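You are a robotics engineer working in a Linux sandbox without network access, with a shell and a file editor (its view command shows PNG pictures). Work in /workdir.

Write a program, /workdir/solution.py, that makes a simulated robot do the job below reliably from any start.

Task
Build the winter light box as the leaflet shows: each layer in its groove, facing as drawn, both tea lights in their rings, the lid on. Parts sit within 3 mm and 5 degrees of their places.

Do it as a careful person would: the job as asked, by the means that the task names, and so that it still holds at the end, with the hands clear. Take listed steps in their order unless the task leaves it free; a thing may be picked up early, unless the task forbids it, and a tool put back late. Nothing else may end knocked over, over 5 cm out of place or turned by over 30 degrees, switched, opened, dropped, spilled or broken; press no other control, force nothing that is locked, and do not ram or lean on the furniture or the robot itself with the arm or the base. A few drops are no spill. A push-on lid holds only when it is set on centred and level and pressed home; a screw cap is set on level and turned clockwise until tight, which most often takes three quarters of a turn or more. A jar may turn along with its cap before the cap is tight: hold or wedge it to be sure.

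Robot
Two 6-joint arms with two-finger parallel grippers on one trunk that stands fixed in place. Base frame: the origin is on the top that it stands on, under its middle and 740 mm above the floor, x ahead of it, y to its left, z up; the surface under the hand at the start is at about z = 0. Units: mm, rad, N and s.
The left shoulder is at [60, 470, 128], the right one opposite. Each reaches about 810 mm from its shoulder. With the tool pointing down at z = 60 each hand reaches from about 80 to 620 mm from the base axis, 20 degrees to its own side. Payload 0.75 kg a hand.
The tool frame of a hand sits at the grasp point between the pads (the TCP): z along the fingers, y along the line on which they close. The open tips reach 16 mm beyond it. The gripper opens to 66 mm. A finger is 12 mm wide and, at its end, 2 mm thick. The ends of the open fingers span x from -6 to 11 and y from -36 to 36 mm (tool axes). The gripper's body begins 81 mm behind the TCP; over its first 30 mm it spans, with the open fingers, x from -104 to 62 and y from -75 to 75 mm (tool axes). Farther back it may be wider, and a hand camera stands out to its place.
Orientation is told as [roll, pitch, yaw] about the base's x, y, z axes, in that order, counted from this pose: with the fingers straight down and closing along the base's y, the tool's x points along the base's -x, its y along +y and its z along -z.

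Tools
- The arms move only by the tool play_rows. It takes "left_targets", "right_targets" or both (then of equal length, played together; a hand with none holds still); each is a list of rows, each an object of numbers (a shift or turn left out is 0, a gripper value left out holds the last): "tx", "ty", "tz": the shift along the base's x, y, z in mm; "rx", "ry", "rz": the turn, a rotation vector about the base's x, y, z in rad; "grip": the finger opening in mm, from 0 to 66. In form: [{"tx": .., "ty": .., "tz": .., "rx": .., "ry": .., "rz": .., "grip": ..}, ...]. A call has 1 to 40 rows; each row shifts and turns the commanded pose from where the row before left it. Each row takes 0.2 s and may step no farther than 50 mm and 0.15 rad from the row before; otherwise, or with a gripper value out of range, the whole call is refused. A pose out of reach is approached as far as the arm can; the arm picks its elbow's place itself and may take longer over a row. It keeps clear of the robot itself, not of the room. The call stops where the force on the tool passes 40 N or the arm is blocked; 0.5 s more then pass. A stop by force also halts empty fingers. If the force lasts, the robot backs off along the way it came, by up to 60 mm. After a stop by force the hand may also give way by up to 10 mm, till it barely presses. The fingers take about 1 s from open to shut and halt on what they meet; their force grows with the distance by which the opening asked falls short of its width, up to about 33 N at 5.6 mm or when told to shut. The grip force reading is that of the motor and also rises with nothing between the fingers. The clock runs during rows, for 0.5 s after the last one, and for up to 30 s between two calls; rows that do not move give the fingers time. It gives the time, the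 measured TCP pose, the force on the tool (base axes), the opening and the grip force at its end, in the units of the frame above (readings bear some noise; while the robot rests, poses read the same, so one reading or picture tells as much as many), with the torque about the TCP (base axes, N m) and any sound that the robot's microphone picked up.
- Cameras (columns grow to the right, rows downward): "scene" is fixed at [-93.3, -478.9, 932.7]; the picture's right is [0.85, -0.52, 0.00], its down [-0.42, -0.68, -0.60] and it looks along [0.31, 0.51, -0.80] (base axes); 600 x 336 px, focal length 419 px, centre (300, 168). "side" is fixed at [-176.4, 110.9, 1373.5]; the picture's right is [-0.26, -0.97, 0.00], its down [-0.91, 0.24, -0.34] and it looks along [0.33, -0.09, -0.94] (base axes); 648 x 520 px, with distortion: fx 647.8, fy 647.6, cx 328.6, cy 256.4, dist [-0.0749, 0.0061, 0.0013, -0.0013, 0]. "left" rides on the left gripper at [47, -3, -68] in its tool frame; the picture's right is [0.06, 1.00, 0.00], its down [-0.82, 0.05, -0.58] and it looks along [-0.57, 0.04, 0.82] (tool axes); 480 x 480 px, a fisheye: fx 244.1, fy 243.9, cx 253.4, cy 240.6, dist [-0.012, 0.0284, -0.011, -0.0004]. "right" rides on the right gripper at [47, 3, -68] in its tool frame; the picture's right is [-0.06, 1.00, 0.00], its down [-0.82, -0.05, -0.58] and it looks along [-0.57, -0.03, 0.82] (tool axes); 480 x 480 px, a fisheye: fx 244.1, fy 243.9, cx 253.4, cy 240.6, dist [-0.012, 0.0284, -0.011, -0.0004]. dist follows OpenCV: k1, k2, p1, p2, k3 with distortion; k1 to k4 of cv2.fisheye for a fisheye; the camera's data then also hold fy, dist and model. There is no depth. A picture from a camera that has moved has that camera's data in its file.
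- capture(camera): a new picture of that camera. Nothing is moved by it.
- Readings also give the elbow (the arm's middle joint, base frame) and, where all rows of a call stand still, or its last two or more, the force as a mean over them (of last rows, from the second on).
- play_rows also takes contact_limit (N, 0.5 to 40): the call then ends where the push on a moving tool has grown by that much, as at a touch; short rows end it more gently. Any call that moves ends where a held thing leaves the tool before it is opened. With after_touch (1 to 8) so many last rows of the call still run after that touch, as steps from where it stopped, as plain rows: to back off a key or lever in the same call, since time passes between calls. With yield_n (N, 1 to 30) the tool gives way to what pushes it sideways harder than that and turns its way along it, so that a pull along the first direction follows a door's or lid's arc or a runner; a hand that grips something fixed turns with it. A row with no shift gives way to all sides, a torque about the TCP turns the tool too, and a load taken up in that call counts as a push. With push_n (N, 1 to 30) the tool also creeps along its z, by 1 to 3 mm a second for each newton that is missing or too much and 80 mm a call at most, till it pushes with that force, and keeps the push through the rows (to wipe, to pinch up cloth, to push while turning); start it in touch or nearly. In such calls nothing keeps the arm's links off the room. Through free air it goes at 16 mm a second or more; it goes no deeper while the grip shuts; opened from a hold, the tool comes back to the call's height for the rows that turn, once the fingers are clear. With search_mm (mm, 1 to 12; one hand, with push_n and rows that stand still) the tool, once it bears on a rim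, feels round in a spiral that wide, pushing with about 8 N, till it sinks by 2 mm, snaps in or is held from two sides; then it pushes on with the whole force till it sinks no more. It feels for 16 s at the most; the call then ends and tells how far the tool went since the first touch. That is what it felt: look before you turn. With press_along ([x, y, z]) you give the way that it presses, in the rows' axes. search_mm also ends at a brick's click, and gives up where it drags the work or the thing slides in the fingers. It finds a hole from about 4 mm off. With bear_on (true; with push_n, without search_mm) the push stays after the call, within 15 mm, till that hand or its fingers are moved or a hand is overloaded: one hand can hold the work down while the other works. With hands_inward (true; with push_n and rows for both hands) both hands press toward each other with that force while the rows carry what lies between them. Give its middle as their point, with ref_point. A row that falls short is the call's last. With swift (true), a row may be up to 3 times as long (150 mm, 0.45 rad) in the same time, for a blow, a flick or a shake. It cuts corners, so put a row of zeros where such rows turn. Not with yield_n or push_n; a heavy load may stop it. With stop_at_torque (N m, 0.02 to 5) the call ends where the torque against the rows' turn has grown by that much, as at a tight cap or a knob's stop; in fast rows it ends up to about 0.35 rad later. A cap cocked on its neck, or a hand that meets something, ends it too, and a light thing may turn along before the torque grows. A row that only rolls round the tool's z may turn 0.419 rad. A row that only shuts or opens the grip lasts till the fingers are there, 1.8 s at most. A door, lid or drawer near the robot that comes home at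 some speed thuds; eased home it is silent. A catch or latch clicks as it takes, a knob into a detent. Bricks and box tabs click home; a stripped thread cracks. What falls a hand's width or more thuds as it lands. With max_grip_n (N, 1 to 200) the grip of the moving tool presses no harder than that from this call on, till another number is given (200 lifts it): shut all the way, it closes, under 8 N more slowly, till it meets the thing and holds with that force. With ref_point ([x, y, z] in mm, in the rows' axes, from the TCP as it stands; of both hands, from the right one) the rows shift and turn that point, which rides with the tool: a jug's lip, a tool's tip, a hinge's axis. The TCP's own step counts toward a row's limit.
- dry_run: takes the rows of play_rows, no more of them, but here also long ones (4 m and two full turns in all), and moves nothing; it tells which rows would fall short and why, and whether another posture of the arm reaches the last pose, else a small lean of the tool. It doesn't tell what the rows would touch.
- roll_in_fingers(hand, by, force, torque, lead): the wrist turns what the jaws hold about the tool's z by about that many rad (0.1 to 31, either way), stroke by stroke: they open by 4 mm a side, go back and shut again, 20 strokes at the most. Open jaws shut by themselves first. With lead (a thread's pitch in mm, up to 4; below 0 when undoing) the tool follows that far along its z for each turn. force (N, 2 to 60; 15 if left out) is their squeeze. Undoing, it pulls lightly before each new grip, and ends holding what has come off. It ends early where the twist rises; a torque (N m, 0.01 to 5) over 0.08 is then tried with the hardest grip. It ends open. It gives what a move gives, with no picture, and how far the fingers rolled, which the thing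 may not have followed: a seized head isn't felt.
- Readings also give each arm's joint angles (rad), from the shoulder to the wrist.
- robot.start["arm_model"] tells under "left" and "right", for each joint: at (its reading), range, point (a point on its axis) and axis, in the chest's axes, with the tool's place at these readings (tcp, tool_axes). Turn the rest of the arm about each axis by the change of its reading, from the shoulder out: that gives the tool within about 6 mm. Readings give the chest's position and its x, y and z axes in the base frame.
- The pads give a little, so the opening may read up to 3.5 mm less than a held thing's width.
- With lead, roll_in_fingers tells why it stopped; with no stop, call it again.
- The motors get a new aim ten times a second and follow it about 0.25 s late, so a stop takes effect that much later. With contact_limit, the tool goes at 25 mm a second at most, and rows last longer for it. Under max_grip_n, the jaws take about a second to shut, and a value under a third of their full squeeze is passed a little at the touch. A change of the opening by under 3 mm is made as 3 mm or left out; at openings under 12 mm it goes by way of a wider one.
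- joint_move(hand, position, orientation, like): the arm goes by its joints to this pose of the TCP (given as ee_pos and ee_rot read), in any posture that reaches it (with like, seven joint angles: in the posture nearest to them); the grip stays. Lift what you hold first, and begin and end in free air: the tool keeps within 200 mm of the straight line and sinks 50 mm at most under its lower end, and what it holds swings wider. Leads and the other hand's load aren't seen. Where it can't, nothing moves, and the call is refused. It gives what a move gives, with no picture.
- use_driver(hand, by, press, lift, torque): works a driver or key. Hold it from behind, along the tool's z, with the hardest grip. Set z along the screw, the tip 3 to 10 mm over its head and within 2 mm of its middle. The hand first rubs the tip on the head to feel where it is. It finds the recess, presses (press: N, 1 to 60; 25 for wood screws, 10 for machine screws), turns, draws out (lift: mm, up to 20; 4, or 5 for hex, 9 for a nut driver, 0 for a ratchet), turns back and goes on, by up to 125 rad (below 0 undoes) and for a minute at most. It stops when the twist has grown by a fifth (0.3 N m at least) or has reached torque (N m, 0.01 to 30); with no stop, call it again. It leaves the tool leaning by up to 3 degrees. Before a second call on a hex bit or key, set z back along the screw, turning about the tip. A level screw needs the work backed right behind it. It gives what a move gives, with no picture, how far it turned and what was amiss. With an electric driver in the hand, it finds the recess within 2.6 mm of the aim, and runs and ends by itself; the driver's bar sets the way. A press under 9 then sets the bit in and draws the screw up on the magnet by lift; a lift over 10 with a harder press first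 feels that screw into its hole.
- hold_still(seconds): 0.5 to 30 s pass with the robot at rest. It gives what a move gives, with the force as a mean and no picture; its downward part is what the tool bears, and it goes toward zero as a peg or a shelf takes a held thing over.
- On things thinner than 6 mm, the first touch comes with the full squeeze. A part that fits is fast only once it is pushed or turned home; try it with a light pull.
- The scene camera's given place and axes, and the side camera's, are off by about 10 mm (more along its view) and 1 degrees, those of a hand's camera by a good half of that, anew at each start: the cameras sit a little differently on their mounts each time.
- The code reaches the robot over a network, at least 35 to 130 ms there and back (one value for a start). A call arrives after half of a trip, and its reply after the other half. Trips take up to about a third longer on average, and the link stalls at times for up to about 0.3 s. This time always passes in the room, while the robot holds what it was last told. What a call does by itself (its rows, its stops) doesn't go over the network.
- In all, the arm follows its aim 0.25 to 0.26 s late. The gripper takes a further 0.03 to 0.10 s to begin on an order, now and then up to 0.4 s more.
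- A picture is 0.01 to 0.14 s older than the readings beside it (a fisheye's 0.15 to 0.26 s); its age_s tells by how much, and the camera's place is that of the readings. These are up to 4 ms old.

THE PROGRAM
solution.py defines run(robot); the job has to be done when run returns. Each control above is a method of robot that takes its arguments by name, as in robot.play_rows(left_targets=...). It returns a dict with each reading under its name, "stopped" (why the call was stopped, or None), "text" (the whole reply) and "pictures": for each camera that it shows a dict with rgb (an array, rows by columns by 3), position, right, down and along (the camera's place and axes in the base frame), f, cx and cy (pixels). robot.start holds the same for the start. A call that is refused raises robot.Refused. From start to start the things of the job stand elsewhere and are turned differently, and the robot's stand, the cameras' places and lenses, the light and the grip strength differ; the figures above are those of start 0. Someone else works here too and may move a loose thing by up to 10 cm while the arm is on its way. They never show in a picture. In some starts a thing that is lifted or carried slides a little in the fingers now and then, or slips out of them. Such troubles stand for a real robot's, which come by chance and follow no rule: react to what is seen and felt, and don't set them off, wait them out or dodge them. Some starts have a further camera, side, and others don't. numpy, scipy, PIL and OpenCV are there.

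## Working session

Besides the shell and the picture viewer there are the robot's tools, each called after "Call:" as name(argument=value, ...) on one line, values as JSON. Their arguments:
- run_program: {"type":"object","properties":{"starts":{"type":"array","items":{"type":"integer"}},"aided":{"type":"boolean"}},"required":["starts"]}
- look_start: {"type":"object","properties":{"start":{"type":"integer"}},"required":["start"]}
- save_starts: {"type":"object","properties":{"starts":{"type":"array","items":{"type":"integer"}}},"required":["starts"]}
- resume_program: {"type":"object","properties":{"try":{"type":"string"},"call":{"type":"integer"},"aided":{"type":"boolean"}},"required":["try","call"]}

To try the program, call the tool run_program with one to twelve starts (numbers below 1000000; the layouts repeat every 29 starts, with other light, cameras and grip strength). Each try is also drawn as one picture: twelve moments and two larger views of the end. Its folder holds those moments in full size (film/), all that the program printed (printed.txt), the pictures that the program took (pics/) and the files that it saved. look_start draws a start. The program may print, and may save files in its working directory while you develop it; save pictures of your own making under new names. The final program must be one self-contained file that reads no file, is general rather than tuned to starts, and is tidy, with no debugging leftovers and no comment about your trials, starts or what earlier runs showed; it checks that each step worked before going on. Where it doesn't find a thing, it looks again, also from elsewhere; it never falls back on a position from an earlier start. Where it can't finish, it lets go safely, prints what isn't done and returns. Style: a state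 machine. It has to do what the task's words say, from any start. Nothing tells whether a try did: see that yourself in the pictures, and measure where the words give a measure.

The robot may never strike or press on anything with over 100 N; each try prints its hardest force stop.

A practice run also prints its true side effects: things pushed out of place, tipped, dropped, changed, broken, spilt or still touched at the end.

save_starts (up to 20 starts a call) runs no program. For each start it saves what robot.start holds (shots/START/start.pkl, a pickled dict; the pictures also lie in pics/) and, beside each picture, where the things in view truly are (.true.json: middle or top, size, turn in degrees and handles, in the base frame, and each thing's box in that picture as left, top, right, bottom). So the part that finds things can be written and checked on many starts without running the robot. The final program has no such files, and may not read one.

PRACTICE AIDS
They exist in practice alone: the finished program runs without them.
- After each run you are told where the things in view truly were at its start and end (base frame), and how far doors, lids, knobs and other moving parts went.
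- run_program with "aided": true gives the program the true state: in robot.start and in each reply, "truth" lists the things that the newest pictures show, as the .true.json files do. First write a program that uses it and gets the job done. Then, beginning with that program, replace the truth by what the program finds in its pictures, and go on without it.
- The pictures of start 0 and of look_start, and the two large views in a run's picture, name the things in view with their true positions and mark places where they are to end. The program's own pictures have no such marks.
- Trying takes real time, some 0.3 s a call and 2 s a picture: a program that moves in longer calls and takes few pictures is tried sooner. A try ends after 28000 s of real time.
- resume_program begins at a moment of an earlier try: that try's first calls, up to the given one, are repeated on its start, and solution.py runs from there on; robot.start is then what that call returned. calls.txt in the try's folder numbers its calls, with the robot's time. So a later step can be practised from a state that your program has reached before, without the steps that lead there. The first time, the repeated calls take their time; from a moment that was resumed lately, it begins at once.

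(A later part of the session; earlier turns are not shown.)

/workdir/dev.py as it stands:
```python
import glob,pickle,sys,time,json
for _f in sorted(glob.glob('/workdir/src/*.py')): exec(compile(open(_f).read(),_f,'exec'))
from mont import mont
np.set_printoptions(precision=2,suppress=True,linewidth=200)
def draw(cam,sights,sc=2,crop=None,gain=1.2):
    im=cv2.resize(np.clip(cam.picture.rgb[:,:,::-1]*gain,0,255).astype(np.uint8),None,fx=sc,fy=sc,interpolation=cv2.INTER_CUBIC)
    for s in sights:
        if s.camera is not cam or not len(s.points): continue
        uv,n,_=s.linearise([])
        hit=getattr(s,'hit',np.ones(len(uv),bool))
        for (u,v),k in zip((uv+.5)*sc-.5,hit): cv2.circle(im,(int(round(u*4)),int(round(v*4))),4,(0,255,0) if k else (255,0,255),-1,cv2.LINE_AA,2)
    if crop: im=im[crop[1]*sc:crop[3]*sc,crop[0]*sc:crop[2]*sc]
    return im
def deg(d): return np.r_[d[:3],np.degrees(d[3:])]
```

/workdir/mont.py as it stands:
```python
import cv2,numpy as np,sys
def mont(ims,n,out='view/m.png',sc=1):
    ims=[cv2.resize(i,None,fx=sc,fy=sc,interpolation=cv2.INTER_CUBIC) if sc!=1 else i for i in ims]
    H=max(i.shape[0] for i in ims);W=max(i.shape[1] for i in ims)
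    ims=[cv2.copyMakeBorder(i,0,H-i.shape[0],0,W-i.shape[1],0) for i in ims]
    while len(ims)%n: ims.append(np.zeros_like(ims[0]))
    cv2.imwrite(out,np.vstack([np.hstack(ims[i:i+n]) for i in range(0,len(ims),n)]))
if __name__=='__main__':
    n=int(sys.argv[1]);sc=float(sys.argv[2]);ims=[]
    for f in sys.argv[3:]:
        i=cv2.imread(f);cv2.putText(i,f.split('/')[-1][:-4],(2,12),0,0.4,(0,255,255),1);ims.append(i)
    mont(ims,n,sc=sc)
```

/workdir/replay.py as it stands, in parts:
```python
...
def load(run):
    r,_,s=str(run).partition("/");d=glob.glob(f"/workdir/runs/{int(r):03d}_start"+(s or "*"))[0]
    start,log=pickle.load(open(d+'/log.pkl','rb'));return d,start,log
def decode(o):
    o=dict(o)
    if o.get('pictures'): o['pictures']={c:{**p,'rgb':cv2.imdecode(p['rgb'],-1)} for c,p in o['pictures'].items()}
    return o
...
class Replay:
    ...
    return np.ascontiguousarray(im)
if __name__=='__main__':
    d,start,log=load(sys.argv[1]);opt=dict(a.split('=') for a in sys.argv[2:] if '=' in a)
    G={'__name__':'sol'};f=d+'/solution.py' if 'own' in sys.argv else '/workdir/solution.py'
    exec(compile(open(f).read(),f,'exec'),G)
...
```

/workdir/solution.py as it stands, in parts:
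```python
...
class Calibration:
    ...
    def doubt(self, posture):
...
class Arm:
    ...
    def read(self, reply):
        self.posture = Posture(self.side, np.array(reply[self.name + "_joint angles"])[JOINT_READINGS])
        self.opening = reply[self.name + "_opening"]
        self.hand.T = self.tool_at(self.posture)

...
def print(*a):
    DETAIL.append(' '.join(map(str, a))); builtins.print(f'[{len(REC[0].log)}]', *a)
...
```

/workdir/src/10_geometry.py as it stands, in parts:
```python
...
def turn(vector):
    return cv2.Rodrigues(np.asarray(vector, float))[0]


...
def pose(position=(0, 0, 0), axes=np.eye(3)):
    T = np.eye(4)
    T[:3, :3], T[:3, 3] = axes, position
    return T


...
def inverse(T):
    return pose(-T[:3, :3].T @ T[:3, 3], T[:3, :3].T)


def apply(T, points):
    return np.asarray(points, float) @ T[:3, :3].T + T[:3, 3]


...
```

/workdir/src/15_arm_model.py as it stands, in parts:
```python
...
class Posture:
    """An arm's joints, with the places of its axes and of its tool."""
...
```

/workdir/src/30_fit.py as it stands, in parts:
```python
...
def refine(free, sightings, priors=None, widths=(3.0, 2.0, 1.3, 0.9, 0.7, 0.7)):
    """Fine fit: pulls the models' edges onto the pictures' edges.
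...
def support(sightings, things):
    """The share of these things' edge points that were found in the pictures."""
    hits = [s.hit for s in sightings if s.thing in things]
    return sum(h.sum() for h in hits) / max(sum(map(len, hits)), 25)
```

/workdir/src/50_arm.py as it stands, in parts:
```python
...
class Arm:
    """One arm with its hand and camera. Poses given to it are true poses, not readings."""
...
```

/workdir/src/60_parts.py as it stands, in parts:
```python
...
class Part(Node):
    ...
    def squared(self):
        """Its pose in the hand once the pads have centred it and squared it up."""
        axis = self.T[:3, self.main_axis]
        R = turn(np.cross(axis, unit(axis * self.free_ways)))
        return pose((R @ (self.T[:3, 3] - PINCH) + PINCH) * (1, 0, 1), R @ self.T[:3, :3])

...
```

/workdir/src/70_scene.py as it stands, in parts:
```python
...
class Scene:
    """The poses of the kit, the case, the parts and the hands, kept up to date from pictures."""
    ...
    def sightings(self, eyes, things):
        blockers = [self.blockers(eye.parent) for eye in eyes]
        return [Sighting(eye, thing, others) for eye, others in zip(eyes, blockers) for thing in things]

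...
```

View /workdir/view/m.png

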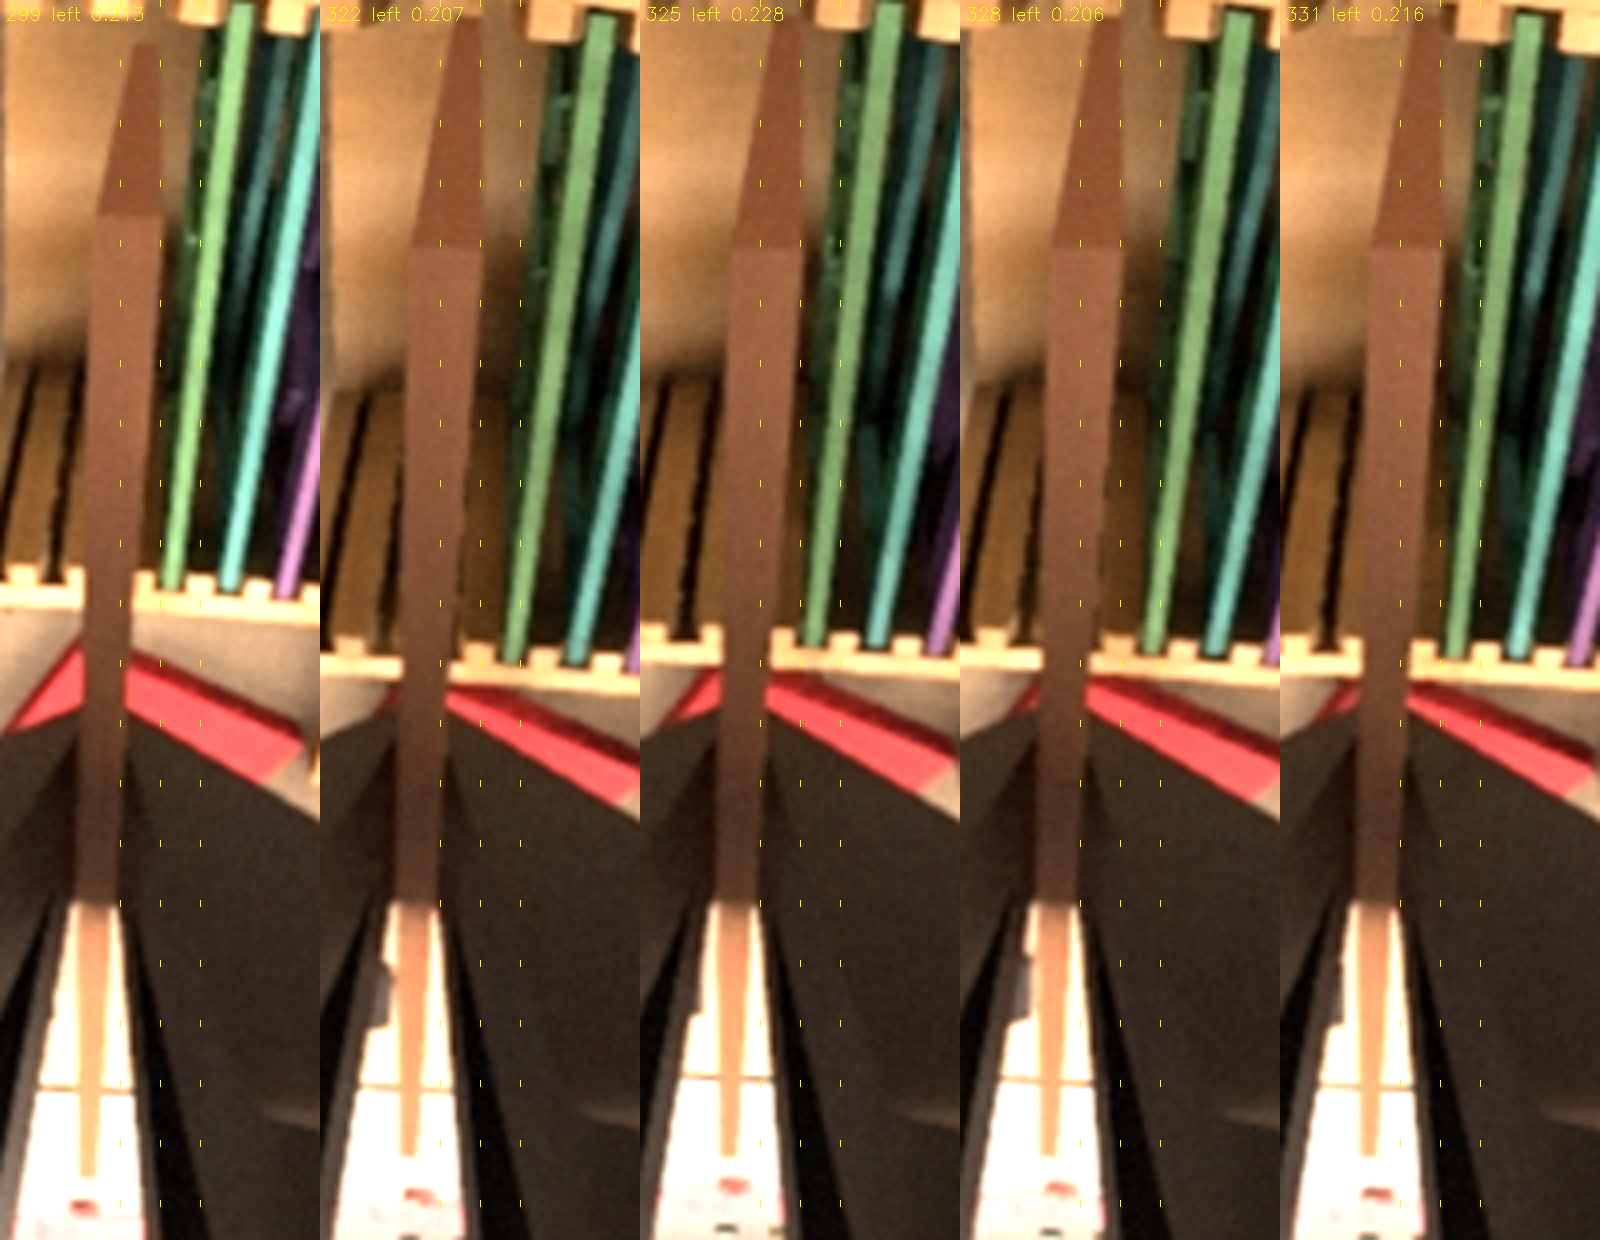

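```bash
cd /workdir && mkdir -p looks && cat > snap.py <<'E'
"""snap.py RUN/START ... : saves the state before every look of a replay (as far as the replay goes)"""
from replay import *
for run in sys.argv[1:]:
    d,start,log=load(run);G={'__name__':'sol'};exec(compile(open(d+'/solution.py').read(),'s','exec'),G)
    G['note']=lambda *a:None;G['print']=lambda *a:None;out=[];f=G['Scene'].look
    def look(self,arms,part=None,doubt=None,f=f,G=G,out=out):
        tag=lambda p:'kit' if p is self.kit else 'case' if p is self.case else None if p is None else [a.name for a in self.arms if a.hand is p][0]
        out.append(dict(n=len(G['REC'][0].log),arms=[dict(q=a.posture.q,opening=a.opening,T=a.hand.T,cov=a.calibration.doubt(a.posture),mount=a.mount,gains=a.gains) for a in self.arms],
            kit=self.kit.T,case=self.case.T,parts=[(p.T,tag(p.parent)) for p in self.parts],who=[a.name for a in arms],part=self.parts.index(part) if part else None,doubt=doubt))
        return f(self,arms,part,doubt)
    G['Scene'].look=look
    try: G['run'](Replay(start,log))
    except End: pass
    pickle.dump(out,open('looks/'+run.replace('/','_')+'.pkl','wb'));print(run,len(out),out[-1]['n'],len(log),flush=True)
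E
time (python snap.py 22/1118 22/1107 22/1113 22/1127 22/1115 > /tmp/a.txt 2>&1 & python snap.py 22/1110 22/1103 22/1128 22/1120 22/1119 > /tmp/b.txt 2>&1; wait); cat /tmp/a.txt /tmp/b.txt
```

```text
Still running in the background as job /tmp/bash_jobs.1000/e2e4b1c7c6fa (pid 8381).
```

```bash
cd /workdir && cat /tmp/a.txt /tmp/b.txt; cat > looks.py <<'E'
"""re-runs saved looks with the current src"""
from dev import *
from replay import load,decode
class Stub:
    def __init__(s,start): s.start=start
def cases(run):
    d,start,log=load(run);stub=Stub(start)
    arms=[Arm(stub,n) for n in ('left','right')];arms[0].partner,arms[1].partner=arms[1],arms[0];sc=Scene(arms)
    for c in pickle.load(open('looks/'+run.replace('/','_')+'.pkl','rb')):
        if c['n']+len(c['who'])>len(log) or log[c['n']][0]!='capture': continue
        def setup(c=c):
            for a,s in zip(arms,c['arms']):
                a.posture=Posture(a.side,s['q']);a.opening=s['opening'];a.hand.T=s['T'];a.mount=s['mount'];a.gains=s['gains'];a.held=None
                a.calibration.doubt=lambda p,s=s:s['cov'];a.calibration.learn=lambda *k:None
            sc.kit.T,sc.case.T=c['kit'],c['case'];P={'kit':sc.kit,'case':sc.case,None:None,'left':arms[0].hand,'right':arms[1].hand}
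            for p,(T,t) in zip(sc.parts,c['parts']):
                p.T,p.parent=T,P[t]
                if t in ('left','right'): arms[t=='right'].held=p
            caps=iter(log[c['n']:c['n']+2]);stub.capture=lambda **k:decode(next(caps)[2])
            return sc,[arms[w=='right'] for w in c['who']],None if c['part'] is None else sc.parts[c['part']],c['doubt']
        yield c,setup
RUNS=['22/%d'%s for s in (1118,1107,1113,1127,1115,1110,1103,1128,1120,1119)]
E
python - <<'E'
import re,glob,numpy as np,collections
# spread of the out-of-plane in-hand fit of layers, per run and hand, from the logs
for d in sorted(glob.glob('/workdir/runs/02[12]_*')):
    D=collections.defaultdict(list);st=''
    for l in open(d+'/detail.txt'):
        if l.startswith('=='): st=l
        m=re.match(r'\s+look#(\d+) \| (\w).*?p([0-9.]+)/.* dp (.*)',l)
        if m and 'layer' in st and st.split()[1] in ('grasp','carry','align','insert'):
            v=list(map(float,m[4].split()));D[m[2]].append((v[0]-46*np.radians(v[4]),v[5],float(m[3])))
    print(d[-13:],*[f'| {k} n{len(v)} bottom med {np.median(np.array(v)[:,0]):.1f} off>0.8: {(abs(np.array(v)[:,0]-np.median(np.array(v)[:,0]))>0.8).sum()} yaw {np.median(np.array(v)[:,1]):.1f} sup {np.median(np.array(v)[:,2]):.2f} <0.72: {(np.array(v)[:,2]<0.72).sum()}' for k,v in sorted(D.items())])
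E
```

```text
DIVERGED at 184 capture ['camera'] play_rows ['left_targets']
22/1118 47 177 564
22/1107 151 545 547
22/1113 158 579 581
DIVERGED at 363 capture ['camera'] play_rows ['left_targets']
22/1127 95 360 518
22/1115 128 486 488
DIVERGED at 444 play_rows ['left_targets'] play_rows ['right_targets']
22/1110 118 441 522
22/1103 124 457 459
DIVERGED at 359 play_rows ['right_targets'] play_rows ['left_targets']
22/1128 94 356 531
DIVERGED at 173 capture ['camera'] play_rows ['right_targets']
22/1120 43 167 511
DIVERGED at 311 play_rows ['right_targets'] play_rows ['left_targets']
22/1119 85 308 495
021_start1005 | l n31 bottom med 0.0 off>0.8: 3 yaw -0.1 sup 0.82 <0.72: 1 | r n31 bottom med 0.3 off>0.8: 9 yaw -0.1 sup 0.82 <0.72: 1
021_start1018 | l n30 bottom med 0.0 off>0.8: 10 yaw 0.0 sup 0.86 <0.72: 0 | r n18 bottom med 0.6 off>0.8: 0 yaw -0.3 sup 0.88 <0.72: 0
021_start1024 | l n35 bottom med -0.6 off>0.8: 1 yaw -0.5 sup 0.79 <0.72: 1 | r n23 bottom med 0.6 off>0.8: 1 yaw -0.2 sup 0.83 <0.72: 4
021_start1026 | l n31 bottom med 0.0 off>0.8: 10 yaw -0.4 sup 0.90 <0.72: 6 | r n19 bottom med 0.3 off>0.8: 5 yaw -0.1 sup 0.95 <0.72: 0
021_start1045 | l n27 bottom med -0.7 off>0.8: 5 yaw -0.5 sup 0.76 <0.72: 4 | r n26 bottom med 0.3 off>0.8: 1 yaw -0.2 sup 0.93 <0.72: 1
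021_start1046 | l n43 bottom med -0.3 off>0.8: 1 yaw -0.5 sup 0.92 <0.72: 7 | r n22 bottom med 0.3 off>0.8: 0 yaw -0.1 sup 0.85 <0.72: 1
021_start1049 | l n28 bottom med -0.5 off>0.8: 9 yaw -0.2 sup 0.86 <0.72: 4 | r n19 bottom med 0.3 off>0.8: 0 yaw -0.2 sup 0.90 <0.72: 0
021_start1052 | l n28 bottom med 0.1 off>0.8: 4 yaw -0.1 sup 0.81 <0.72: 1 | r n32 bottom med 0.6 off>0.8: 7 yaw -0.3 sup 0.93 <0.72: 2
021_start1056 | l n28 bottom med 0.1 off>0.8: 8 yaw 0.0 sup 0.94 <0.72: 0 | r n25 bottom med 0.4 off>0.8: 8 yaw -0.1 sup 0.86 <0.72: 0
s/021_start45 | l n32 bottom med -0.7 off>0.8: 8 yaw -0.5 sup 0.85 <0.72: 1 | r n22 bottom med 0.6 off>0.8: 0 yaw -0.3 sup 0.89 <0.72: 0
022_start1103 | l n29 bottom med -0.8 off>0.8: 8 yaw -0.4 sup 0.84 <0.72: 1 | r n21 bottom med 0.3 off>0.8: 0 yaw -0.2 sup 0.91 <0.72: 1
022_start1107 | l n33 bottom med 0.0 off>0.8: 0 yaw -0.1 sup 0.80 <0.72: 0 | r n28 bottom med 0.2 off>0.8: 1 yaw -0.2 sup 0.90 <0.72: 1
022_start1110 | l n35 bottom med -0.8 off>0.8: 7 yaw -0.3 sup 0.84 <0.72: 4 | r n22 bottom med 0.3 off>0.8: 7 yaw -0.2 sup 0.91 <0.72: 0
022_start1113 | l n28 bottom med -0.1 off>0.8: 8 yaw 0.0 sup 0.89 <0.72: 0 | r n32 bottom med 0.4 off>0.8: 4 yaw -0.2 sup 0.92 <0.72: 4
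022_start1115 | l n27 bottom med -0.6 off>0.8: 0 yaw -0.4 sup 0.83 <0.72: 0 | r n22 bottom med 0.4 off>0.8: 1 yaw -0.2 sup 0.91 <0.72: 1
022_start1118 | l n60 bottom med 1.2 off>0.8: 22 yaw -0.5 sup 0.75 <0.72: 26 | r n22 bottom med 0.4 off>0.8: 0 yaw -0.3 sup 0.87 <0.72: 0
022_start1119 | l n30 bottom med -0.4 off>0.8: 1 yaw -0.2 sup 0.79 <0.72: 8 | r n25 bottom med 0.4 off>0.8: 0 yaw -0.2 sup 0.89 <0.72: 0
022_start1120 | l n32 bottom med -0.8 off>0.8: 6 yaw -0.5 sup 0.89 <0.72: 4 | r n19 bottom med 0.3 off>0.8: 0 yaw -0.2 sup 0.86 <0.72: 0
022_start1127 | l n36 bottom med -0.8 off>0.8: 6 yaw -0.6 sup 0.89 <0.72: 7 | r n21 bottom med 0.3 off>0.8: 0 yaw -0.1 sup 0.91 <0.72: 0
022_start1128 | l n28 bottom med -0.7 off>0.8: 2 yaw -0.4 sup 0.79 <0.72: 2 | r n22 bottom med 0.3 off>0.8: 0 yaw -0.1 sup 0.87 <0.72: 0
```

```bash
cd /workdir && cat > t36.py <<'E'
from looks import *
for run in sys.argv[1:]:
    for c,setup in cases(run):
        if c['part'] is None or not 2<=c['part']<=8 or c['parts'][c['part']][1] not in('left','right'): continue
        sc,arms,part,doubt=setup();prior=part.T
        try: s0=sc.look(arms,part,doubt)
        except Setback: continue
        def bot(T): return apply(inverse(prior)@T,[[0,63,-46],[0,-63,-46],[0,0,46]])[:,0]
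        out=f'{run} {c["n"]} {part.name[:2]} {"".join(a.name[0] for a in arms)} {bot(part.T).round(1)} {s0:.2f} |'
        T0=part.T;sq=part.squared();seen=[]
        for tilt in (0,-1,1):
            part.T=sq@pose(40*Z)@pose(axes=turn(Y*math.radians(tilt)))@pose(-40*Z);part.cov=doubt
            refine([part],sc.sightings(sc.eyes,[part]),[prior],(1.5,1.0))
            S=sc.sightings(sc.eyes,[part]);refine([part],S,[prior],(1.0,0.7))
            out+=f' {bot(part.T).round(1)} {support(S,[part]):.2f}/{sum(s.hit.sum() for s in S)}'
        print(out,flush=True)
E
(python t36.py 22/1113 > /tmp/a.txt 2>&1 & python t36.py 22/1103 > /tmp/b.txt 2>&1; wait); grep -E " (l|lr) " /tmp/a.txt | cut -c4-170;  grep -E " (l|lr) " /tmp/b.txt | cut -c4-170
```

```text
1113 156 bl l [0.2 0.4 0. ] 0.99 | [0.2 0.4 0. ] 1.00/97 [0.2 0.4 0. ] 1.00/98 [0.2 0.4 0.1] 0.98/97
1113 159 bl l [0.2 0.2 0. ] 1.00 | [0.2 0.2 0. ] 1.00/99 [0.2 0.2 0. ] 1.00/99 [-0.4 -1.  -0.1] 0.82/93
1113 164 bl lr [0.1 0.1 0. ] 0.92 | [0.1 0.1 0. ] 0.93/235 [0.1 0.1 0. ] 0.93/237 [-0.4 -1.  -0.1] 0.84/225
1113 167 bl lr [0.2 0.2 0.1] 0.94 | [0.2 0.2 0.1] 0.94/241 [0.2 0.2 0.1] 0.94/240 [0.2 0.2 0.1] 0.93/240
1113 170 bl lr [0.2 0.3 0.1] 0.94 | [0.2 0.3 0.1] 0.94/242 [0.2 0.3 0.1] 0.94/239 [-0.4 -0.9 -0.1] 0.87/233
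1113 173 bl lr [0.3 0.5 0.1] 0.93 | [0.3 0.5 0.1] 0.93/225 [0.3 0.5 0.1] 0.93/225 [-0.5 -1.  -0. ] 0.85/217
1113 249 te l [ 0.1 -0.7  0.1] 0.90 | [ 0.1 -0.6  0.1] 0.90/100 [ 0.1 -0.6  0.1] 0.92/103 [ 0.1 -0.7  0.1] 0.90/100
1113 252 te l [-0.2 -1.4 -0.1] 0.77 | [-0.2 -1.4 -0. ] 0.81/96 [-0.2 -1.4 -0. ] 0.80/95 [-0.2 -1.5 -0.1] 0.79/97
1113 256 te lr [-0.2 -1.7  0. ] 0.87 | [-0.2 -1.6  0. ] 0.86/246 [-0.2 -1.6  0. ] 0.86/244 [-0.2 -1.7  0. ] 0.87/245
1113 259 te lr [-0.2 -1.7  0. ] 0.84 | [-0.2 -1.7  0. ] 0.85/238 [-0.2 -1.7  0. ] 0.84/237 [-0.2 -1.7  0. ] 0.84/236
1113 262 te lr [-0.1 -1.7 -0. ] 0.85 | [-0.1 -1.7 -0. ] 0.86/244 [-0.1 -1.7 -0. ] 0.86/244 [-0.2 -1.7 -0. ] 0.87/245
1113 265 te lr [-0.4 -1.9 -0. ] 0.88 | [-0.4 -1.9 -0. ] 0.88/245 [-0.4 -1.9 -0. ] 0.88/245 [-0.4 -1.9 -0. ] 0.88/246
1113 268 te lr [-0.2 -2.  -0. ] 0.83 | [-0.2 -2.  -0.1] 0.83/221 [-0.2 -2.  -0. ] 0.82/221 [-0.2 -2.  -0.1] 0.83/226
1113 272 te lr [-0.1 -1.8 -0.1] 0.89 | [-0.2 -1.8 -0.1] 0.88/248 [-0.2 -1.8 -0.1] 0.88/248 [-0.2 -1.8 -0. ] 0.89/251
1113 275 te lr [-0.2 -1.8 -0. ] 0.83 | [-0.2 -1.8 -0. ] 0.84/235 [-0.2 -1.8 -0. ] 0.84/235 [-0.2 -1.8 -0. ] 0.84/236
1113 278 te lr [-0.2 -1.8 -0. ] 0.87 | [-0.2 -1.8 -0. ] 0.87/231 [-0.2 -1.8 -0. ] 0.87/231 [-0.2 -1.8 -0. ] 0.88/236
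1113 352 br l [-0.2 -0.2  0.1] 0.98 | [-0.1 -0.2  0.1] 0.98/93 [-0.2 -0.2  0.1] 0.98/93 [-0.2 -0.2  0.1] 0.98/90
1113 355 br l [0.2 0.2 0.1] 0.89 | [0.2 0.2 0.1] 0.89/82 [0.2 0.2 0. ] 0.89/82 [-0.7 -0.9  0. ] 0.83/90
1113 359 br lr [0.1 0.  0.1] 0.93 | [0.1 0.  0.1] 0.94/227 [ 0.1 -0.   0.1] 0.94/228 [-0.5 -0.9  0.1] 0.90/234
1113 362 br lr [-0.  -0.1  0.1] 0.91 | [-0.  -0.1  0.1] 0.91/216 [ 0.  -0.1  0.1] 0.91/216 [-0.6 -1.   0.1] 0.89/230
1113 365 br lr [0.1 0.  0. ] 0.92 | [0.1 0.  0. ] 0.93/222 [0.1 0.  0. ] 0.93/222 [-0.6 -1.   0.1] 0.89/230
1113 368 br lr [-0.1 -0.2  0.1] 0.88 | [-0.1 -0.2  0.1] 0.89/211 [-0.1 -0.2  0.1] 0.89/212 [-0.5 -1.   0.1] 0.87/220
1113 371 br lr [ 0.  -0.1  0.1] 0.88 | [ 0.  -0.1  0.1] 0.89/213 [ 0.  -0.1  0.1] 0.88/212 [-0.5 -0.9  0.1] 0.82/209
1113 374 br lr [-0.  -0.1  0.1] 0.93 | [-0.  -0.1  0.1] 0.92/222 [-0.  -0.1  0.1] 0.93/224 [-0.6 -1.   0.1] 0.90/238
1113 377 br lr [-0.  -0.1  0.1] 0.91 | [ 0.  -0.   0.1] 0.92/216 [ 0.  -0.   0.1] 0.92/218 [-0.7 -1.   0.1] 0.89/225
1113 380 br lr [ 0.1 -0.   0.1] 0.94 | [ 0.1 -0.   0.1] 0.94/219 [ 0.1 -0.   0.1] 0.94/219 [-0.5 -0.9  0.1] 0.92/230
1113 383 br lr [-0.1 -0.1  0.1] 0.88 | [-0.1 -0.1  0.1] 0.88/205 [-0.1 -0.1  0.1] 0.89/207 [-0.6 -1.   0.1] 0.89/217
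1113 386 br lr [0.2 0.2 0.1] 0.92 | [0.2 0.2 0.1] 0.92/209 [0.2 0.2 0.1] 0.93/210 [-0.6 -1.   0.1] 0.87/208
1103 86 bl l [-0.2 -0.1  0. ] 0.83 | [-0.2 -0.1  0. ] 0.83/93 [-0.2 -0.1  0. ] 0.85/95 [-0.3 -0.1  0.1] 0.86/95
1103 89 bl l [0.  0.1 0. ] 0.97 | [0.  0.1 0. ] 0.97/111 [0.  0.1 0. ] 0.98/109 [0.  0.1 0. ] 0.97/109
1103 92 bl lr [0.1 0.3 0. ] 0.93 | [0.  0.  0.1] 0.94/242 [0.1 0.3 0.1] 0.93/227 [0.  0.  0.1] 0.93/241
1103 95 bl lr [0.1 0.1 0.1] 0.93 | [0.1 0.1 0.1] 0.93/239 [0.1 0.1 0.1] 0.93/240 [0.1 0.1 0.1] 0.93/240
1103 98 bl lr [0.1 0.1 0.1] 0.93 | [0.1 0.2 0.1] 0.94/247 [0.1 0.1 0.1] 0.94/244 [0.1 0.1 0.1] 0.94/243
1103 101 bl lr [0.3 0.1 0. ] 0.95 | [0.3 0.1 0. ] 0.95/233 [0.3 0.1 0. ] 0.94/231 [0.3 0.1 0. ] 0.95/231
1103 104 bl lr [0.1 0.1 0.1] 0.93 | [0.1 0.  0.1] 0.93/224 [0.1 0.2 0.1] 0.94/222 [0.1 0.  0.1] 0.92/223
1103 185 te l [-0.5 -0.9 -0.1] 0.84 | [-0.4 -0.9 -0.1] 0.83/107 [-0.5 -0.9 -0. ] 0.82/102 [-0.5 -1.  -0. ] 0.83/97
1103 188 te l [-0.5 -1.3 -0.1] 0.89 | [-0.5 -1.3 -0.1] 0.91/117 [-0.5 -1.3 -0.1] 0.91/117 [-0.5 -1.3 -0.1] 0.92/116
1103 193 te lr [-0.4 -1.4  0. ] 0.89 | [-0.4 -1.4  0. ] 0.88/242 [-0.4 -1.3  0. ] 0.89/241 [-0.4 -1.3  0. ] 0.89/241
1103 196 te lr [-0.4 -1.3 -0. ] 0.89 | [-0.4 -1.3  0. ] 0.89/242 [-0.4 -1.3 -0. ] 0.88/244 [-0.4 -1.3 -0. ] 0.89/246
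1103 199 te lr [-0.3 -1.4  0. ] 0.87 | [-0.3 -1.4  0. ] 0.87/242 [-0.3 -1.4  0. ] 0.86/239 [-0.3 -1.4  0. ] 0.86/237
1103 202 te lr [-0.3 -1.3 -0. ] 0.88 | [-0.3 -1.4 -0. ] 0.88/239 [-0.3 -1.4 -0. ] 0.88/239 [-0.2 -1.3 -0. ] 0.89/243
1103 205 te lr [-0.3 -1.4  0.1] 0.85 | [-0.3 -1.4  0. ] 0.86/187 [-0.3 -1.4  0. ] 0.86/191 [-0.3 -1.3  0. ] 0.86/190
1103 278 br l [-0.1 -0.7 -0. ] 0.76 | [-0.1 -0.6 -0. ] 0.78/97 [-0.2 -0.7 -0.1] 0.76/96 [-0.1 -0.8  0.1] 0.83/96
1103 281 br l [-0.5 -1.4 -0.1] 0.89 | [-0.5 -1.4 -0.1] 0.89/113 [-0.6 -1.3 -0.1] 0.86/113 [-0.6 -1.3 -0.1] 0.86/112
1103 285 br lr [-0.4 -1.3 -0. ] 0.89 | [-0.4 -1.3  0. ] 0.87/241 [-0.4 -1.3  0. ] 0.88/246 [-0.4 -1.3  0. ] 0.87/245
1103 288 br lr [-0.4 -1.3 -0. ] 0.88 | [-0.4 -1.3 -0. ] 0.89/248 [-0.4 -1.3 -0. ] 0.88/242 [-0.4 -1.3 -0.1] 0.87/243
1103 291 br lr [-0.6 -1.5 -0. ] 0.87 | [-0.6 -1.4  0. ] 0.87/240 [-0.6 -1.5 -0. ] 0.87/238 [-0.6 -1.5 -0. ] 0.88/241
1103 294 br lr [-0.4 -1.8  0.1] 0.82 | [-0.4 -1.8  0.1] 0.82/192 [-0.4 -1.8  0.1] 0.82/191 [-0.4 -1.8  0.1] 0.83/194
1103 321 wh l [-3.8 -2.  -0.5] 0.49 | [-0.3 -1.1  0. ] 0.88/112 [-0.3 -1.1  0. ] 0.88/111 [-0.3 -1.1  0. ] 0.86/115
1103 324 wh l [-0.6 -1.5  0. ] 0.90 | [-0.6 -1.5  0. ] 0.88/112 [-0.6 -1.5  0. ] 0.91/117 [-0.6 -1.5  0. ] 0.89/117
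1103 327 wh lr [-0.3 -1.6  0.1] 0.87 | [-0.3 -1.6  0.1] 0.86/235 [-0.3 -1.6  0.1] 0.86/235 [-0.3 -1.6  0.1] 0.86/235
1103 330 wh lr [-0.3 -1.7  0.1] 0.84 | [-0.3 -1.6  0.1] 0.83/228 [-0.3 -1.6  0.1] 0.85/236 [-0.3 -1.6  0.1] 0.85/234
1103 333 wh lr [-0.3 -1.6  0.1] 0.83 | [-0.3 -1.6  0.1] 0.84/234 [-0.3 -1.6  0.1] 0.83/229 [-0.3 -1.6  0.1] 0.83/229
1103 336 wh lr [-0.3 -1.7  0.1] 0.85 | [-0.3 -1.6  0.1] 0.85/233 [-0.3 -1.6  0.1] 0.86/232 [-0.3 -1.6  0.2] 0.86/231
1103 339 wh lr [-0.2 -1.6  0. ] 0.83 | [-0.2 -1.6  0. ] 0.82/218 [-0.2 -1.6  0. ] 0.83/215 [-0.2 -1.6  0.1] 0.83/220
1103 342 wh lr [ 1.  -0.3  0.2] 0.81 | [ 0.9 -0.3  0.2] 0.79/186 [-0.4 -2.1  0.1] 0.84/206 [-0.4 -2.1  0.1] 0.84/203
1103 345 wh lr [ 0.  -1.9  0. ] 0.81 | [-0.  -1.8  0. ] 0.79/177 [ 0.  -1.8  0. ] 0.80/177 [ 0.  -1.8  0. ] 0.80/177
```

```bash
cd /workdir && cat > t37.py <<'E'
import re,glob,sys,numpy as np,collections
np.set_printoptions(precision=2,suppress=True,linewidth=200)
rows=[]
for d in sorted(sum((glob.glob('/workdir/runs/'+g) for g in sys.argv[1:]),[])):
    st='';cur=None
    for l in open(d+'/detail.txt'):
        if l.startswith('=='):
            st=l.split()
            if st[1]=='insert' and 'layer' in st: cur=dict(c0=c,name=st[2],miss=[]) 
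            elif st[1] not in('release','check'): cur=None
        m=re.match(r'\s+look#(\d+) \| (\w).*\| c (\S+) (\S+) (\S+)( dp (.*))?',l)
        if m:
            c=np.array([float(m[i]) for i in (3,4,5)])
            if cur and st[1]=='insert' and m[7]: cur['dp']=np.array(list(map(float,m[7].split())));cur['side']=1 if m[2]=='l' else -1
            if cur and st[1]=='check':
                v=cur['dp'];s=cur['side'];off=lambda y:v[0]-46*np.radians(v[4])-y*np.radians(v[5]);dc=c-cur['c0'];mv=lambda y:dc[0]-y*np.radians(dc[2])
                rows.append((s,off(63*s),off(-63*s),mv(63*s),mv(-63*s),cur['name']));cur=None
for s in (1,-1):
    R=np.array([r[1:5] for r in rows if r[0]==s]);print('side',s,len(R))
    for k,name in ((0,'near'),(1,'far')):
        for lo,hi in ((-9,-1.5),(-1.5,-1),(-1,-.5),(-.5,0),(0,.5),(.5,1),(1,1.5),(1.5,9)):
            m=(R[:,k]>=lo)&(R[:,k]<hi)
            if m.any(): print(f'  {name} offset {lo}..{hi}: n {m.sum():3d} case moves there by {R[m,k+2].mean():.2f} +- {R[m,k+2].std():.2f}')
    for n in ('blue','purple','teal','green','brown','white','red'):
        Q=np.array([r[1:5] for r in rows if r[0]==s and r[5]==n])
        if len(Q): print('  ',n,len(Q),Q.mean(0),Q.std(0))
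E
python t37.py '01[56]_*' '02[12]_*'
```

```text
side 1 147
  near offset -1.5..-1: n   1 case moves there by 0.41 +- 0.00
  near offset -1..-0.5: n   7 case moves there by -0.23 +- 0.60
  near offset -0.5..0: n  51 case moves there by -0.32 +- 0.71
  near offset 0..0.5: n  65 case moves there by -0.50 +- 0.64
  near offset 0.5..1: n  18 case moves there by -0.79 +- 0.85
  near offset 1..1.5: n   2 case moves there by -0.47 +- 0.15
  near offset 1.5..9: n   3 case moves there by -5.65 +- 3.49
  far offset -9..-1.5: n  25 case moves there by -0.29 +- 0.83
  far offset -1.5..-1: n  14 case moves there by -0.24 +- 0.95
  far offset -1..-0.5: n  13 case moves there by -0.51 +- 0.56
  far offset -0.5..0: n  31 case moves there by -0.18 +- 0.69
  far offset 0..0.5: n  42 case moves there by -0.12 +- 0.65
  far offset 0.5..1: n  16 case moves there by -1.16 +- 2.20
  far offset 1..1.5: n   5 case moves there by -0.59 +- 0.50
  far offset 1.5..9: n   1 case moves there by 0.03 +- 0.00
   blue 37 [ 0.16  0.16 -0.41  0.13] [0.23 0.34 0.66 0.52]
   teal 37 [ 0.11 -0.35 -0.33 -0.11] [0.59 0.99 0.88 0.73]
   brown 37 [ 0.12 -0.49 -0.72 -0.38] [0.5  0.95 0.81 0.72]
   white 36 [ 0.08 -0.75 -0.78 -1.  ] [0.47 0.94 1.77 1.54]
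side -1 112
  near offset -1.5..-1: n   2 case moves there by -0.67 +- 0.25
  near offset -1..-0.5: n  15 case moves there by -0.53 +- 0.57
  near offset -0.5..0: n  41 case moves there by -0.17 +- 0.86
  near offset 0..0.5: n  42 case moves there by -0.44 +- 0.65
  near offset 0.5..1: n  10 case moves there by -0.89 +- 0.57
  near offset 1..1.5: n   2 case moves there by -1.26 +- 0.12
  far offset -9..-1.5: n   3 case moves there by -0.39 +- 0.60
  far offset -1.5..-1: n  17 case moves there by -0.70 +- 0.79
  far offset -1..-0.5: n   4 case moves there by -0.75 +- 0.98
  far offset -0.5..0: n   5 case moves there by -0.01 +- 0.41
  far offset 0..0.5: n  36 case moves there by -0.12 +- 0.97
  far offset 0.5..1: n  31 case moves there by -0.48 +- 0.77
  far offset 1..1.5: n  10 case moves there by -0.81 +- 0.96
  far offset 1.5..9: n   6 case moves there by -1.48 +- 0.85
   purple 37 [ 0.08  0.48 -0.41 -0.39] [0.43 0.78 0.72 0.86]
   green 37 [ 0.12  0.45 -0.36 -0.66] [0.47 0.7  0.76 0.73]
   white 1 [ 0.24  0.68 -0.43  0.23] [0. 0. 0. 0.]
   red 37 [-0.23 -0.27 -0.46 -0.37] [0.36 0.89 0.77 1.12]
```

```bash
cd /workdir && env | grep -i -E "thread|blas|omp"; (OPENBLAS_NUM_THREADS=1 OMP_NUM_THREADS=1 python replay.py 22/1118 own stop=200 > /tmp/a.txt 2>&1 & OPENBLAS_NUM_THREADS=2 OMP_NUM_THREADS=2 python replay.py 22/1118 own stop=200 > /tmp/b.txt 2>&1; wait); for f in a b; do diff <(grep "look#" /tmp/$f.txt) <(grep "look#" runs/022_start1118/detail.txt) | head -4 | cut -c1-170; tail -2 /tmp/$f.txt | cut -c1-170; done
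```

```text
53c53,157
<    look#200 | l 0.0,0.0 k0.97/117 c0.84/402 p0.91/89 | r 0.0,0.0 k0.95/136 c0.92/261 p0.92/143 | c -0.9 -1.4 0.4 dp 0.0 0.0 0.0 0.0 0.0 0.0
---
>    look#202 | l 0.5,0.1 k0.97/115 c0.86/408 p0.80/108 | r 0.9,0.1 k0.94/136 c0.92/240 p0.82/148 | c -0.9 -1.4 0.4 dp 0.8 -0.4 0.4 -0.3 -1.0 -0.5
== align teal layer call 199 t=322.9 open [1.9, 65.9]
   look#200 | l 0.0,0.0 k0.97/117 c0.84/402 p0.91/89 | r 0.0,0.0 k0.95/136 c0.92/261 p0.92/143 | c -0.9 -1.4 0.4 dp 0.0 0.0 0.0 0.0 0.0 0.0
47a48,157
>    look#185 | l 0.9,0.1 k0.91/218 c0.75/166 p0.00/0 | c -1.1 -2.3 0.2
>    look#187 | l 0.3,0.1 k0.90/213 c0.74/164 p0.00/0 | c -1.1 -2.5 0.2
>    look#191 | l 0.6,0.1 k0.92/153 c0.84/51 p0.92/87 | c -0.6 -2.4 0.5 dp -0.3 0.1 0.5 -0.2 0.3 -0.6
== approach teal layer call 184 t=294.9 open [32.0, 7.7]
DIVERGED at 184 capture ['camera'] play_rows ['left_targets']
```

```bash
cd /workdir && sed -i '2i import os;os.environ["OPENBLAS_NUM_THREADS"]=os.environ["OMP_NUM_THREADS"]="1"' replay.py && sed -i '1i import os;os.environ["OPENBLAS_NUM_THREADS"]=os.environ["OMP_NUM_THREADS"]="1"' dev.py && time (python snap.py 22/1118 22/1127 22/1110  > /tmp/a.txt 2>&1 & python snap.py 22/1128 22/1120 22/1119 > /tmp/b.txt 2>&1; wait); cat /tmp/a.txt /tmp/b.txt
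```

```text
22/1118 157 562 564
22/1127 138 516 518
22/1110 139 520 522
22/1128 142 529 531
22/1120 139 509 511
22/1119 135 493 495
real	5m12.792s
user	10m3.854s
sys	0m1.961s
```

```bash
cd /workdir && (python t36.py 22/1118 > /tmp/a.txt 2>&1 & python t36.py 22/1127 > /tmp/b.txt 2>&1; wait); grep -E " (br|wh) (l|lr) " /tmp/a.txt | cut -c4-170 | awk 'NR%2==1';  grep -E " (br|wh) (l|lr) " /tmp/b.txt | cut -c4-170
```

```text
1118 295 br l [-0.1 -1.1 -0. ] 0.91 | [-0.  -1.1 -0. ] 0.93/77 [-0.  -1.1 -0. ] 0.91/77 [-0.  -1.1 -0. ] 0.93/79
1118 302 br lr [ 1.8  1.  -0. ] 0.84 | [1.8 0.9 0. ] 0.81/205 [1.9 0.9 0. ] 0.84/208 [ 0.3 -0.7  0.1] 0.89/202
1118 308 br lr [-0.6 -1.7  0.1] 0.90 | [1.8 1.  0.1] 0.47/122 [2.  1.2 0.1] 0.56/141 [-0.6 -1.7  0.1] 0.90/210
1118 315 br lr [-0.1 -1.3  0.1] 0.89 | [1.4 0.7 0.1] 0.68/176 [-0.1 -1.3  0.1] 0.89/210 [-0.1 -1.3  0.1] 0.88/212
1118 321 br lr [-0.1 -1.3  0.1] 0.90 | [1.  0.2 0.1] 0.71/182 [-0.1 -1.3  0.1] 0.92/219 [-0.1 -1.3  0.1] 0.91/212
1118 327 br lr [-0.  -1.1  0.1] 0.90 | [1.5 0.7 0.1] 0.75/191 [-0.  -1.2  0.1] 0.91/212 [-0.  -1.2  0.1] 0.90/214
1118 333 br lr [-0.1 -1.3  0.1] 0.88 | [0.9 0.  0. ] 0.70/177 [-0.1 -1.3  0. ] 0.89/208 [-0.1 -1.3  0.1] 0.87/206
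1118 339 br lr [-0.  -1.1  0.1] 0.89 | [1.5 0.7 0.1] 0.75/185 [-0.  -1.2  0.1] 0.91/207 [-0.  -1.2  0.1] 0.90/214
1118 345 br lr [-0.  -1.2  0.1] 0.92 | [1.6 0.8 0. ] 0.74/185 [-0.  -1.2  0.1] 0.92/215 [-0.1 -1.2  0.1] 0.92/215
1118 352 br lr [2. 1. 0.] 0.77 | [2. 1. 0.] 0.77/195 [2. 1. 0.] 0.77/196 [ 0.  -1.2  0. ] 0.90/214
1118 358 br lr [ 2.1  1.  -0. ] 0.77 | [ 2.  1. -0.] 0.72/184 [ 2.  1. -0.] 0.76/191 [ 0.3 -1.   0. ] 0.90/215
1118 364 br lr [1.  0.7 0.1] 0.83 | [1.  0.6 0.1] 0.80/195 [1.  0.7 0. ] 0.83/201 [-0.  -0.7  0.1] 0.89/204
1118 372 br lr [ 1.6  0.9 -0. ] 0.84 | [1.5 0.8 0. ] 0.77/192 [1.6 0.9 0. ] 0.82/199 [-0.  -0.9  0.1] 0.91/206
1118 378 br lr [1.5 0.8 0. ] 0.77 | [1.5 0.8 0. ] 0.76/197 [-0.1 -1.1  0.1] 0.91/220 [-0.1 -1.1  0.1] 0.91/212
1118 384 br lr [1.9 1.  0. ] 0.76 | [1.8 1.  0. ] 0.76/165 [ 1.8  1.1 -0. ] 0.82/173 [-0.1 -1.2  0. ] 0.89/188
1118 415 wh l [1.8 0.8 0. ] 0.81 | [1.8 0.8 0. ] 0.82/86 [1.7 0.8 0. ] 0.81/83 [-0.2 -1.2  0. ] 0.92/78
1118 421 wh lr [ 1.6  0.8 -0.1] 0.74 | [ 1.6  0.7 -0. ] 0.74/189 [ 1.5  0.8 -0.1] 0.76/192 [ 0.3 -0.7 -0. ] 0.79/180
1118 427 wh lr [ 1.7  0.8 -0.1] 0.70 | [ 1.8  0.8 -0.1] 0.67/166 [ 1.7  0.8 -0.1] 0.67/166 [-0.1 -1.3 -0. ] 0.81/180
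1118 434 wh lr [ 1.7  0.8 -0. ] 0.73 | [ 1.6  0.9 -0. ] 0.72/180 [ 1.6  0.9 -0. ] 0.73/182 [ 0.2 -0.9  0. ] 0.80/187
1118 440 wh lr [ 2.2  0.8 -0.1] 0.77 | [ 2.1  0.8 -0.1] 0.78/195 [ 2.   0.9 -0.2] 0.76/188 [ 0.6 -0.9 -0.1] 0.79/182
1118 446 wh lr [ 2.5  1.  -0.1] 0.75 | [ 2.5  1.  -0.1] 0.73/153 [ 2.4  1.1 -0.2] 0.77/153 [ 0.2 -1.4 -0.1] 0.81/157
1118 452 wh lr [ 2.1  0.9 -0.1] 0.78 | [ 2.1  0.9 -0.1] 0.77/159 [ 2.   1.  -0.2] 0.81/161 [ 0.3 -1.1 -0.1] 0.85/163
1127 288 br l [-0.2 -1.2  0. ] 0.91 | [-0.2 -1.1  0. ] 0.89/81 [-0.2 -1.1  0. ] 0.89/81 [-0.2 -1.1  0. ] 0.89/81
1127 291 br l [-0.3 -1.4  0. ] 0.91 | [-0.3 -1.4  0. ] 0.90/81 [-0.3 -1.4  0. ] 0.91/82 [-0.3 -1.4  0. ] 0.90/80
1127 295 br lr [-0.2 -1.5  0. ] 0.92 | [-0.2 -1.5  0. ] 0.91/210 [-0.2 -1.5  0. ] 0.91/209 [-0.2 -1.4  0. ] 0.91/209
1127 298 br lr [-0.3 -1.5  0.1] 0.89 | [-0.4 -1.5  0.1] 0.88/210 [-0.3 -1.5  0.1] 0.87/210 [-0.3 -1.5  0.1] 0.88/214
1127 301 br lr [-0.2 -1.5  0. ] 0.89 | [-0.2 -1.4  0. ] 0.89/214 [-0.2 -1.4  0. ] 0.89/215 [-0.2 -1.4  0. ] 0.89/212
1127 304 br lr [-0.1 -1.4  0. ] 0.87 | [-0.2 -1.4  0. ] 0.89/209 [-0.2 -1.4  0. ] 0.88/207 [-0.2 -1.4  0. ] 0.88/207
1127 307 br lr [-0.3 -1.4  0.1] 0.88 | [-0.3 -1.4  0.1] 0.90/211 [-0.3 -1.4  0.1] 0.90/210 [-0.3 -1.4  0.1] 0.90/210
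1127 310 br lr [-0.3 -1.4  0.1] 0.87 | [-0.4 -1.4  0.1] 0.86/199 [-0.4 -1.4  0.1] 0.87/207 [-0.4 -1.4  0.1] 0.88/206
1127 314 br lr [-0.2 -1.4  0. ] 0.88 | [-0.2 -1.4  0. ] 0.88/208 [-0.2 -1.4  0. ] 0.87/208 [-0.2 -1.4  0. ] 0.87/207
1127 317 br lr [-0.7 -1.9  0.1] 0.93 | [-0.8 -2.   0.1] 0.93/218 [-0.8 -2.   0.1] 0.94/218 [-0.8 -2.   0.1] 0.94/219
1127 320 br lr [-0.2 -1.5  0. ] 0.86 | [-0.2 -1.5  0. ] 0.85/205 [-0.2 -1.4  0. ] 0.86/206 [-0.2 -1.4  0. ] 0.85/206
1127 323 br lr [-0.4 -1.4  0.1] 0.88 | [-0.4 -1.5  0.1] 0.88/206 [-0.4 -1.4  0.1] 0.87/206 [-0.4 -1.4  0.1] 0.88/208
1127 326 br lr [-0.2 -1.4  0. ] 0.86 | [-0.3 -1.4  0. ] 0.86/203 [-0.2 -1.4  0. ] 0.85/202 [-0.2 -1.4  0. ] 0.85/202
1127 329 br lr [-0.5 -1.7  0.1] 0.87 | [-0.5 -1.7  0.1] 0.87/186 [-0.5 -1.7  0.1] 0.87/186 [-0.5 -1.7  0.1] 0.87/186
1127 358 wh l [-0.3 -1.5  0. ] 0.79 | [-0.2 -1.5  0. ] 0.76/74 [-0.3 -1.5  0. ] 0.76/74 [-0.3 -1.5  0. ] 0.76/74
1127 360 wh l [-0.2 -1.5 -0. ] 0.90 | [-0.2 -1.5 -0. ] 0.91/86 [-0.2 -1.5 -0. ] 0.91/86 [-0.2 -1.5 -0. ] 0.90/85
1127 363 wh lr [ 0.1 -1.3  0. ] 0.77 | [ 0.1 -1.3 -0. ] 0.76/178 [ 0.1 -1.3 -0. ] 0.76/177 [ 0.1 -1.3 -0. ] 0.76/178
1127 366 wh lr [ 0.  -1.3  0. ] 0.75 | [ 0.1 -1.3  0. ] 0.74/178 [ 0.1 -1.3  0. ] 0.74/178 [ 0.1 -1.3  0. ] 0.75/180
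1127 369 wh lr [ 0.  -1.4 -0. ] 0.75 | [ 0.  -1.4 -0. ] 0.76/183 [ 0.  -1.4 -0. ] 0.74/180 [ 0.  -1.4 -0. ] 0.74/180
1127 372 wh lr [ 0.1 -1.4  0. ] 0.76 | [ 0.  -1.4  0. ] 0.74/177 [ 0.1 -1.4  0. ] 0.75/178 [ 0.1 -1.4  0. ] 0.74/176
1127 375 wh lr [ 0.2 -1.2  0. ] 0.73 | [ 0.1 -1.2  0. ] 0.72/176 [ 0.2 -1.2  0. ] 0.72/176 [ 0.2 -1.2  0. ] 0.72/174
1127 378 wh lr [ 0.  -1.4  0. ] 0.75 | [ 0.1 -1.3  0. ] 0.75/179 [ 0.1 -1.3  0. ] 0.75/178 [ 0.  -1.4  0. ] 0.74/178
1127 381 wh lr [ 0.1 -1.5 -0. ] 0.74 | [ 0.2 -1.4 -0. ] 0.73/150 [ 0.1 -1.4 -0. ] 0.72/148 [ 0.1 -1.4 -0. ] 0.72/150
```

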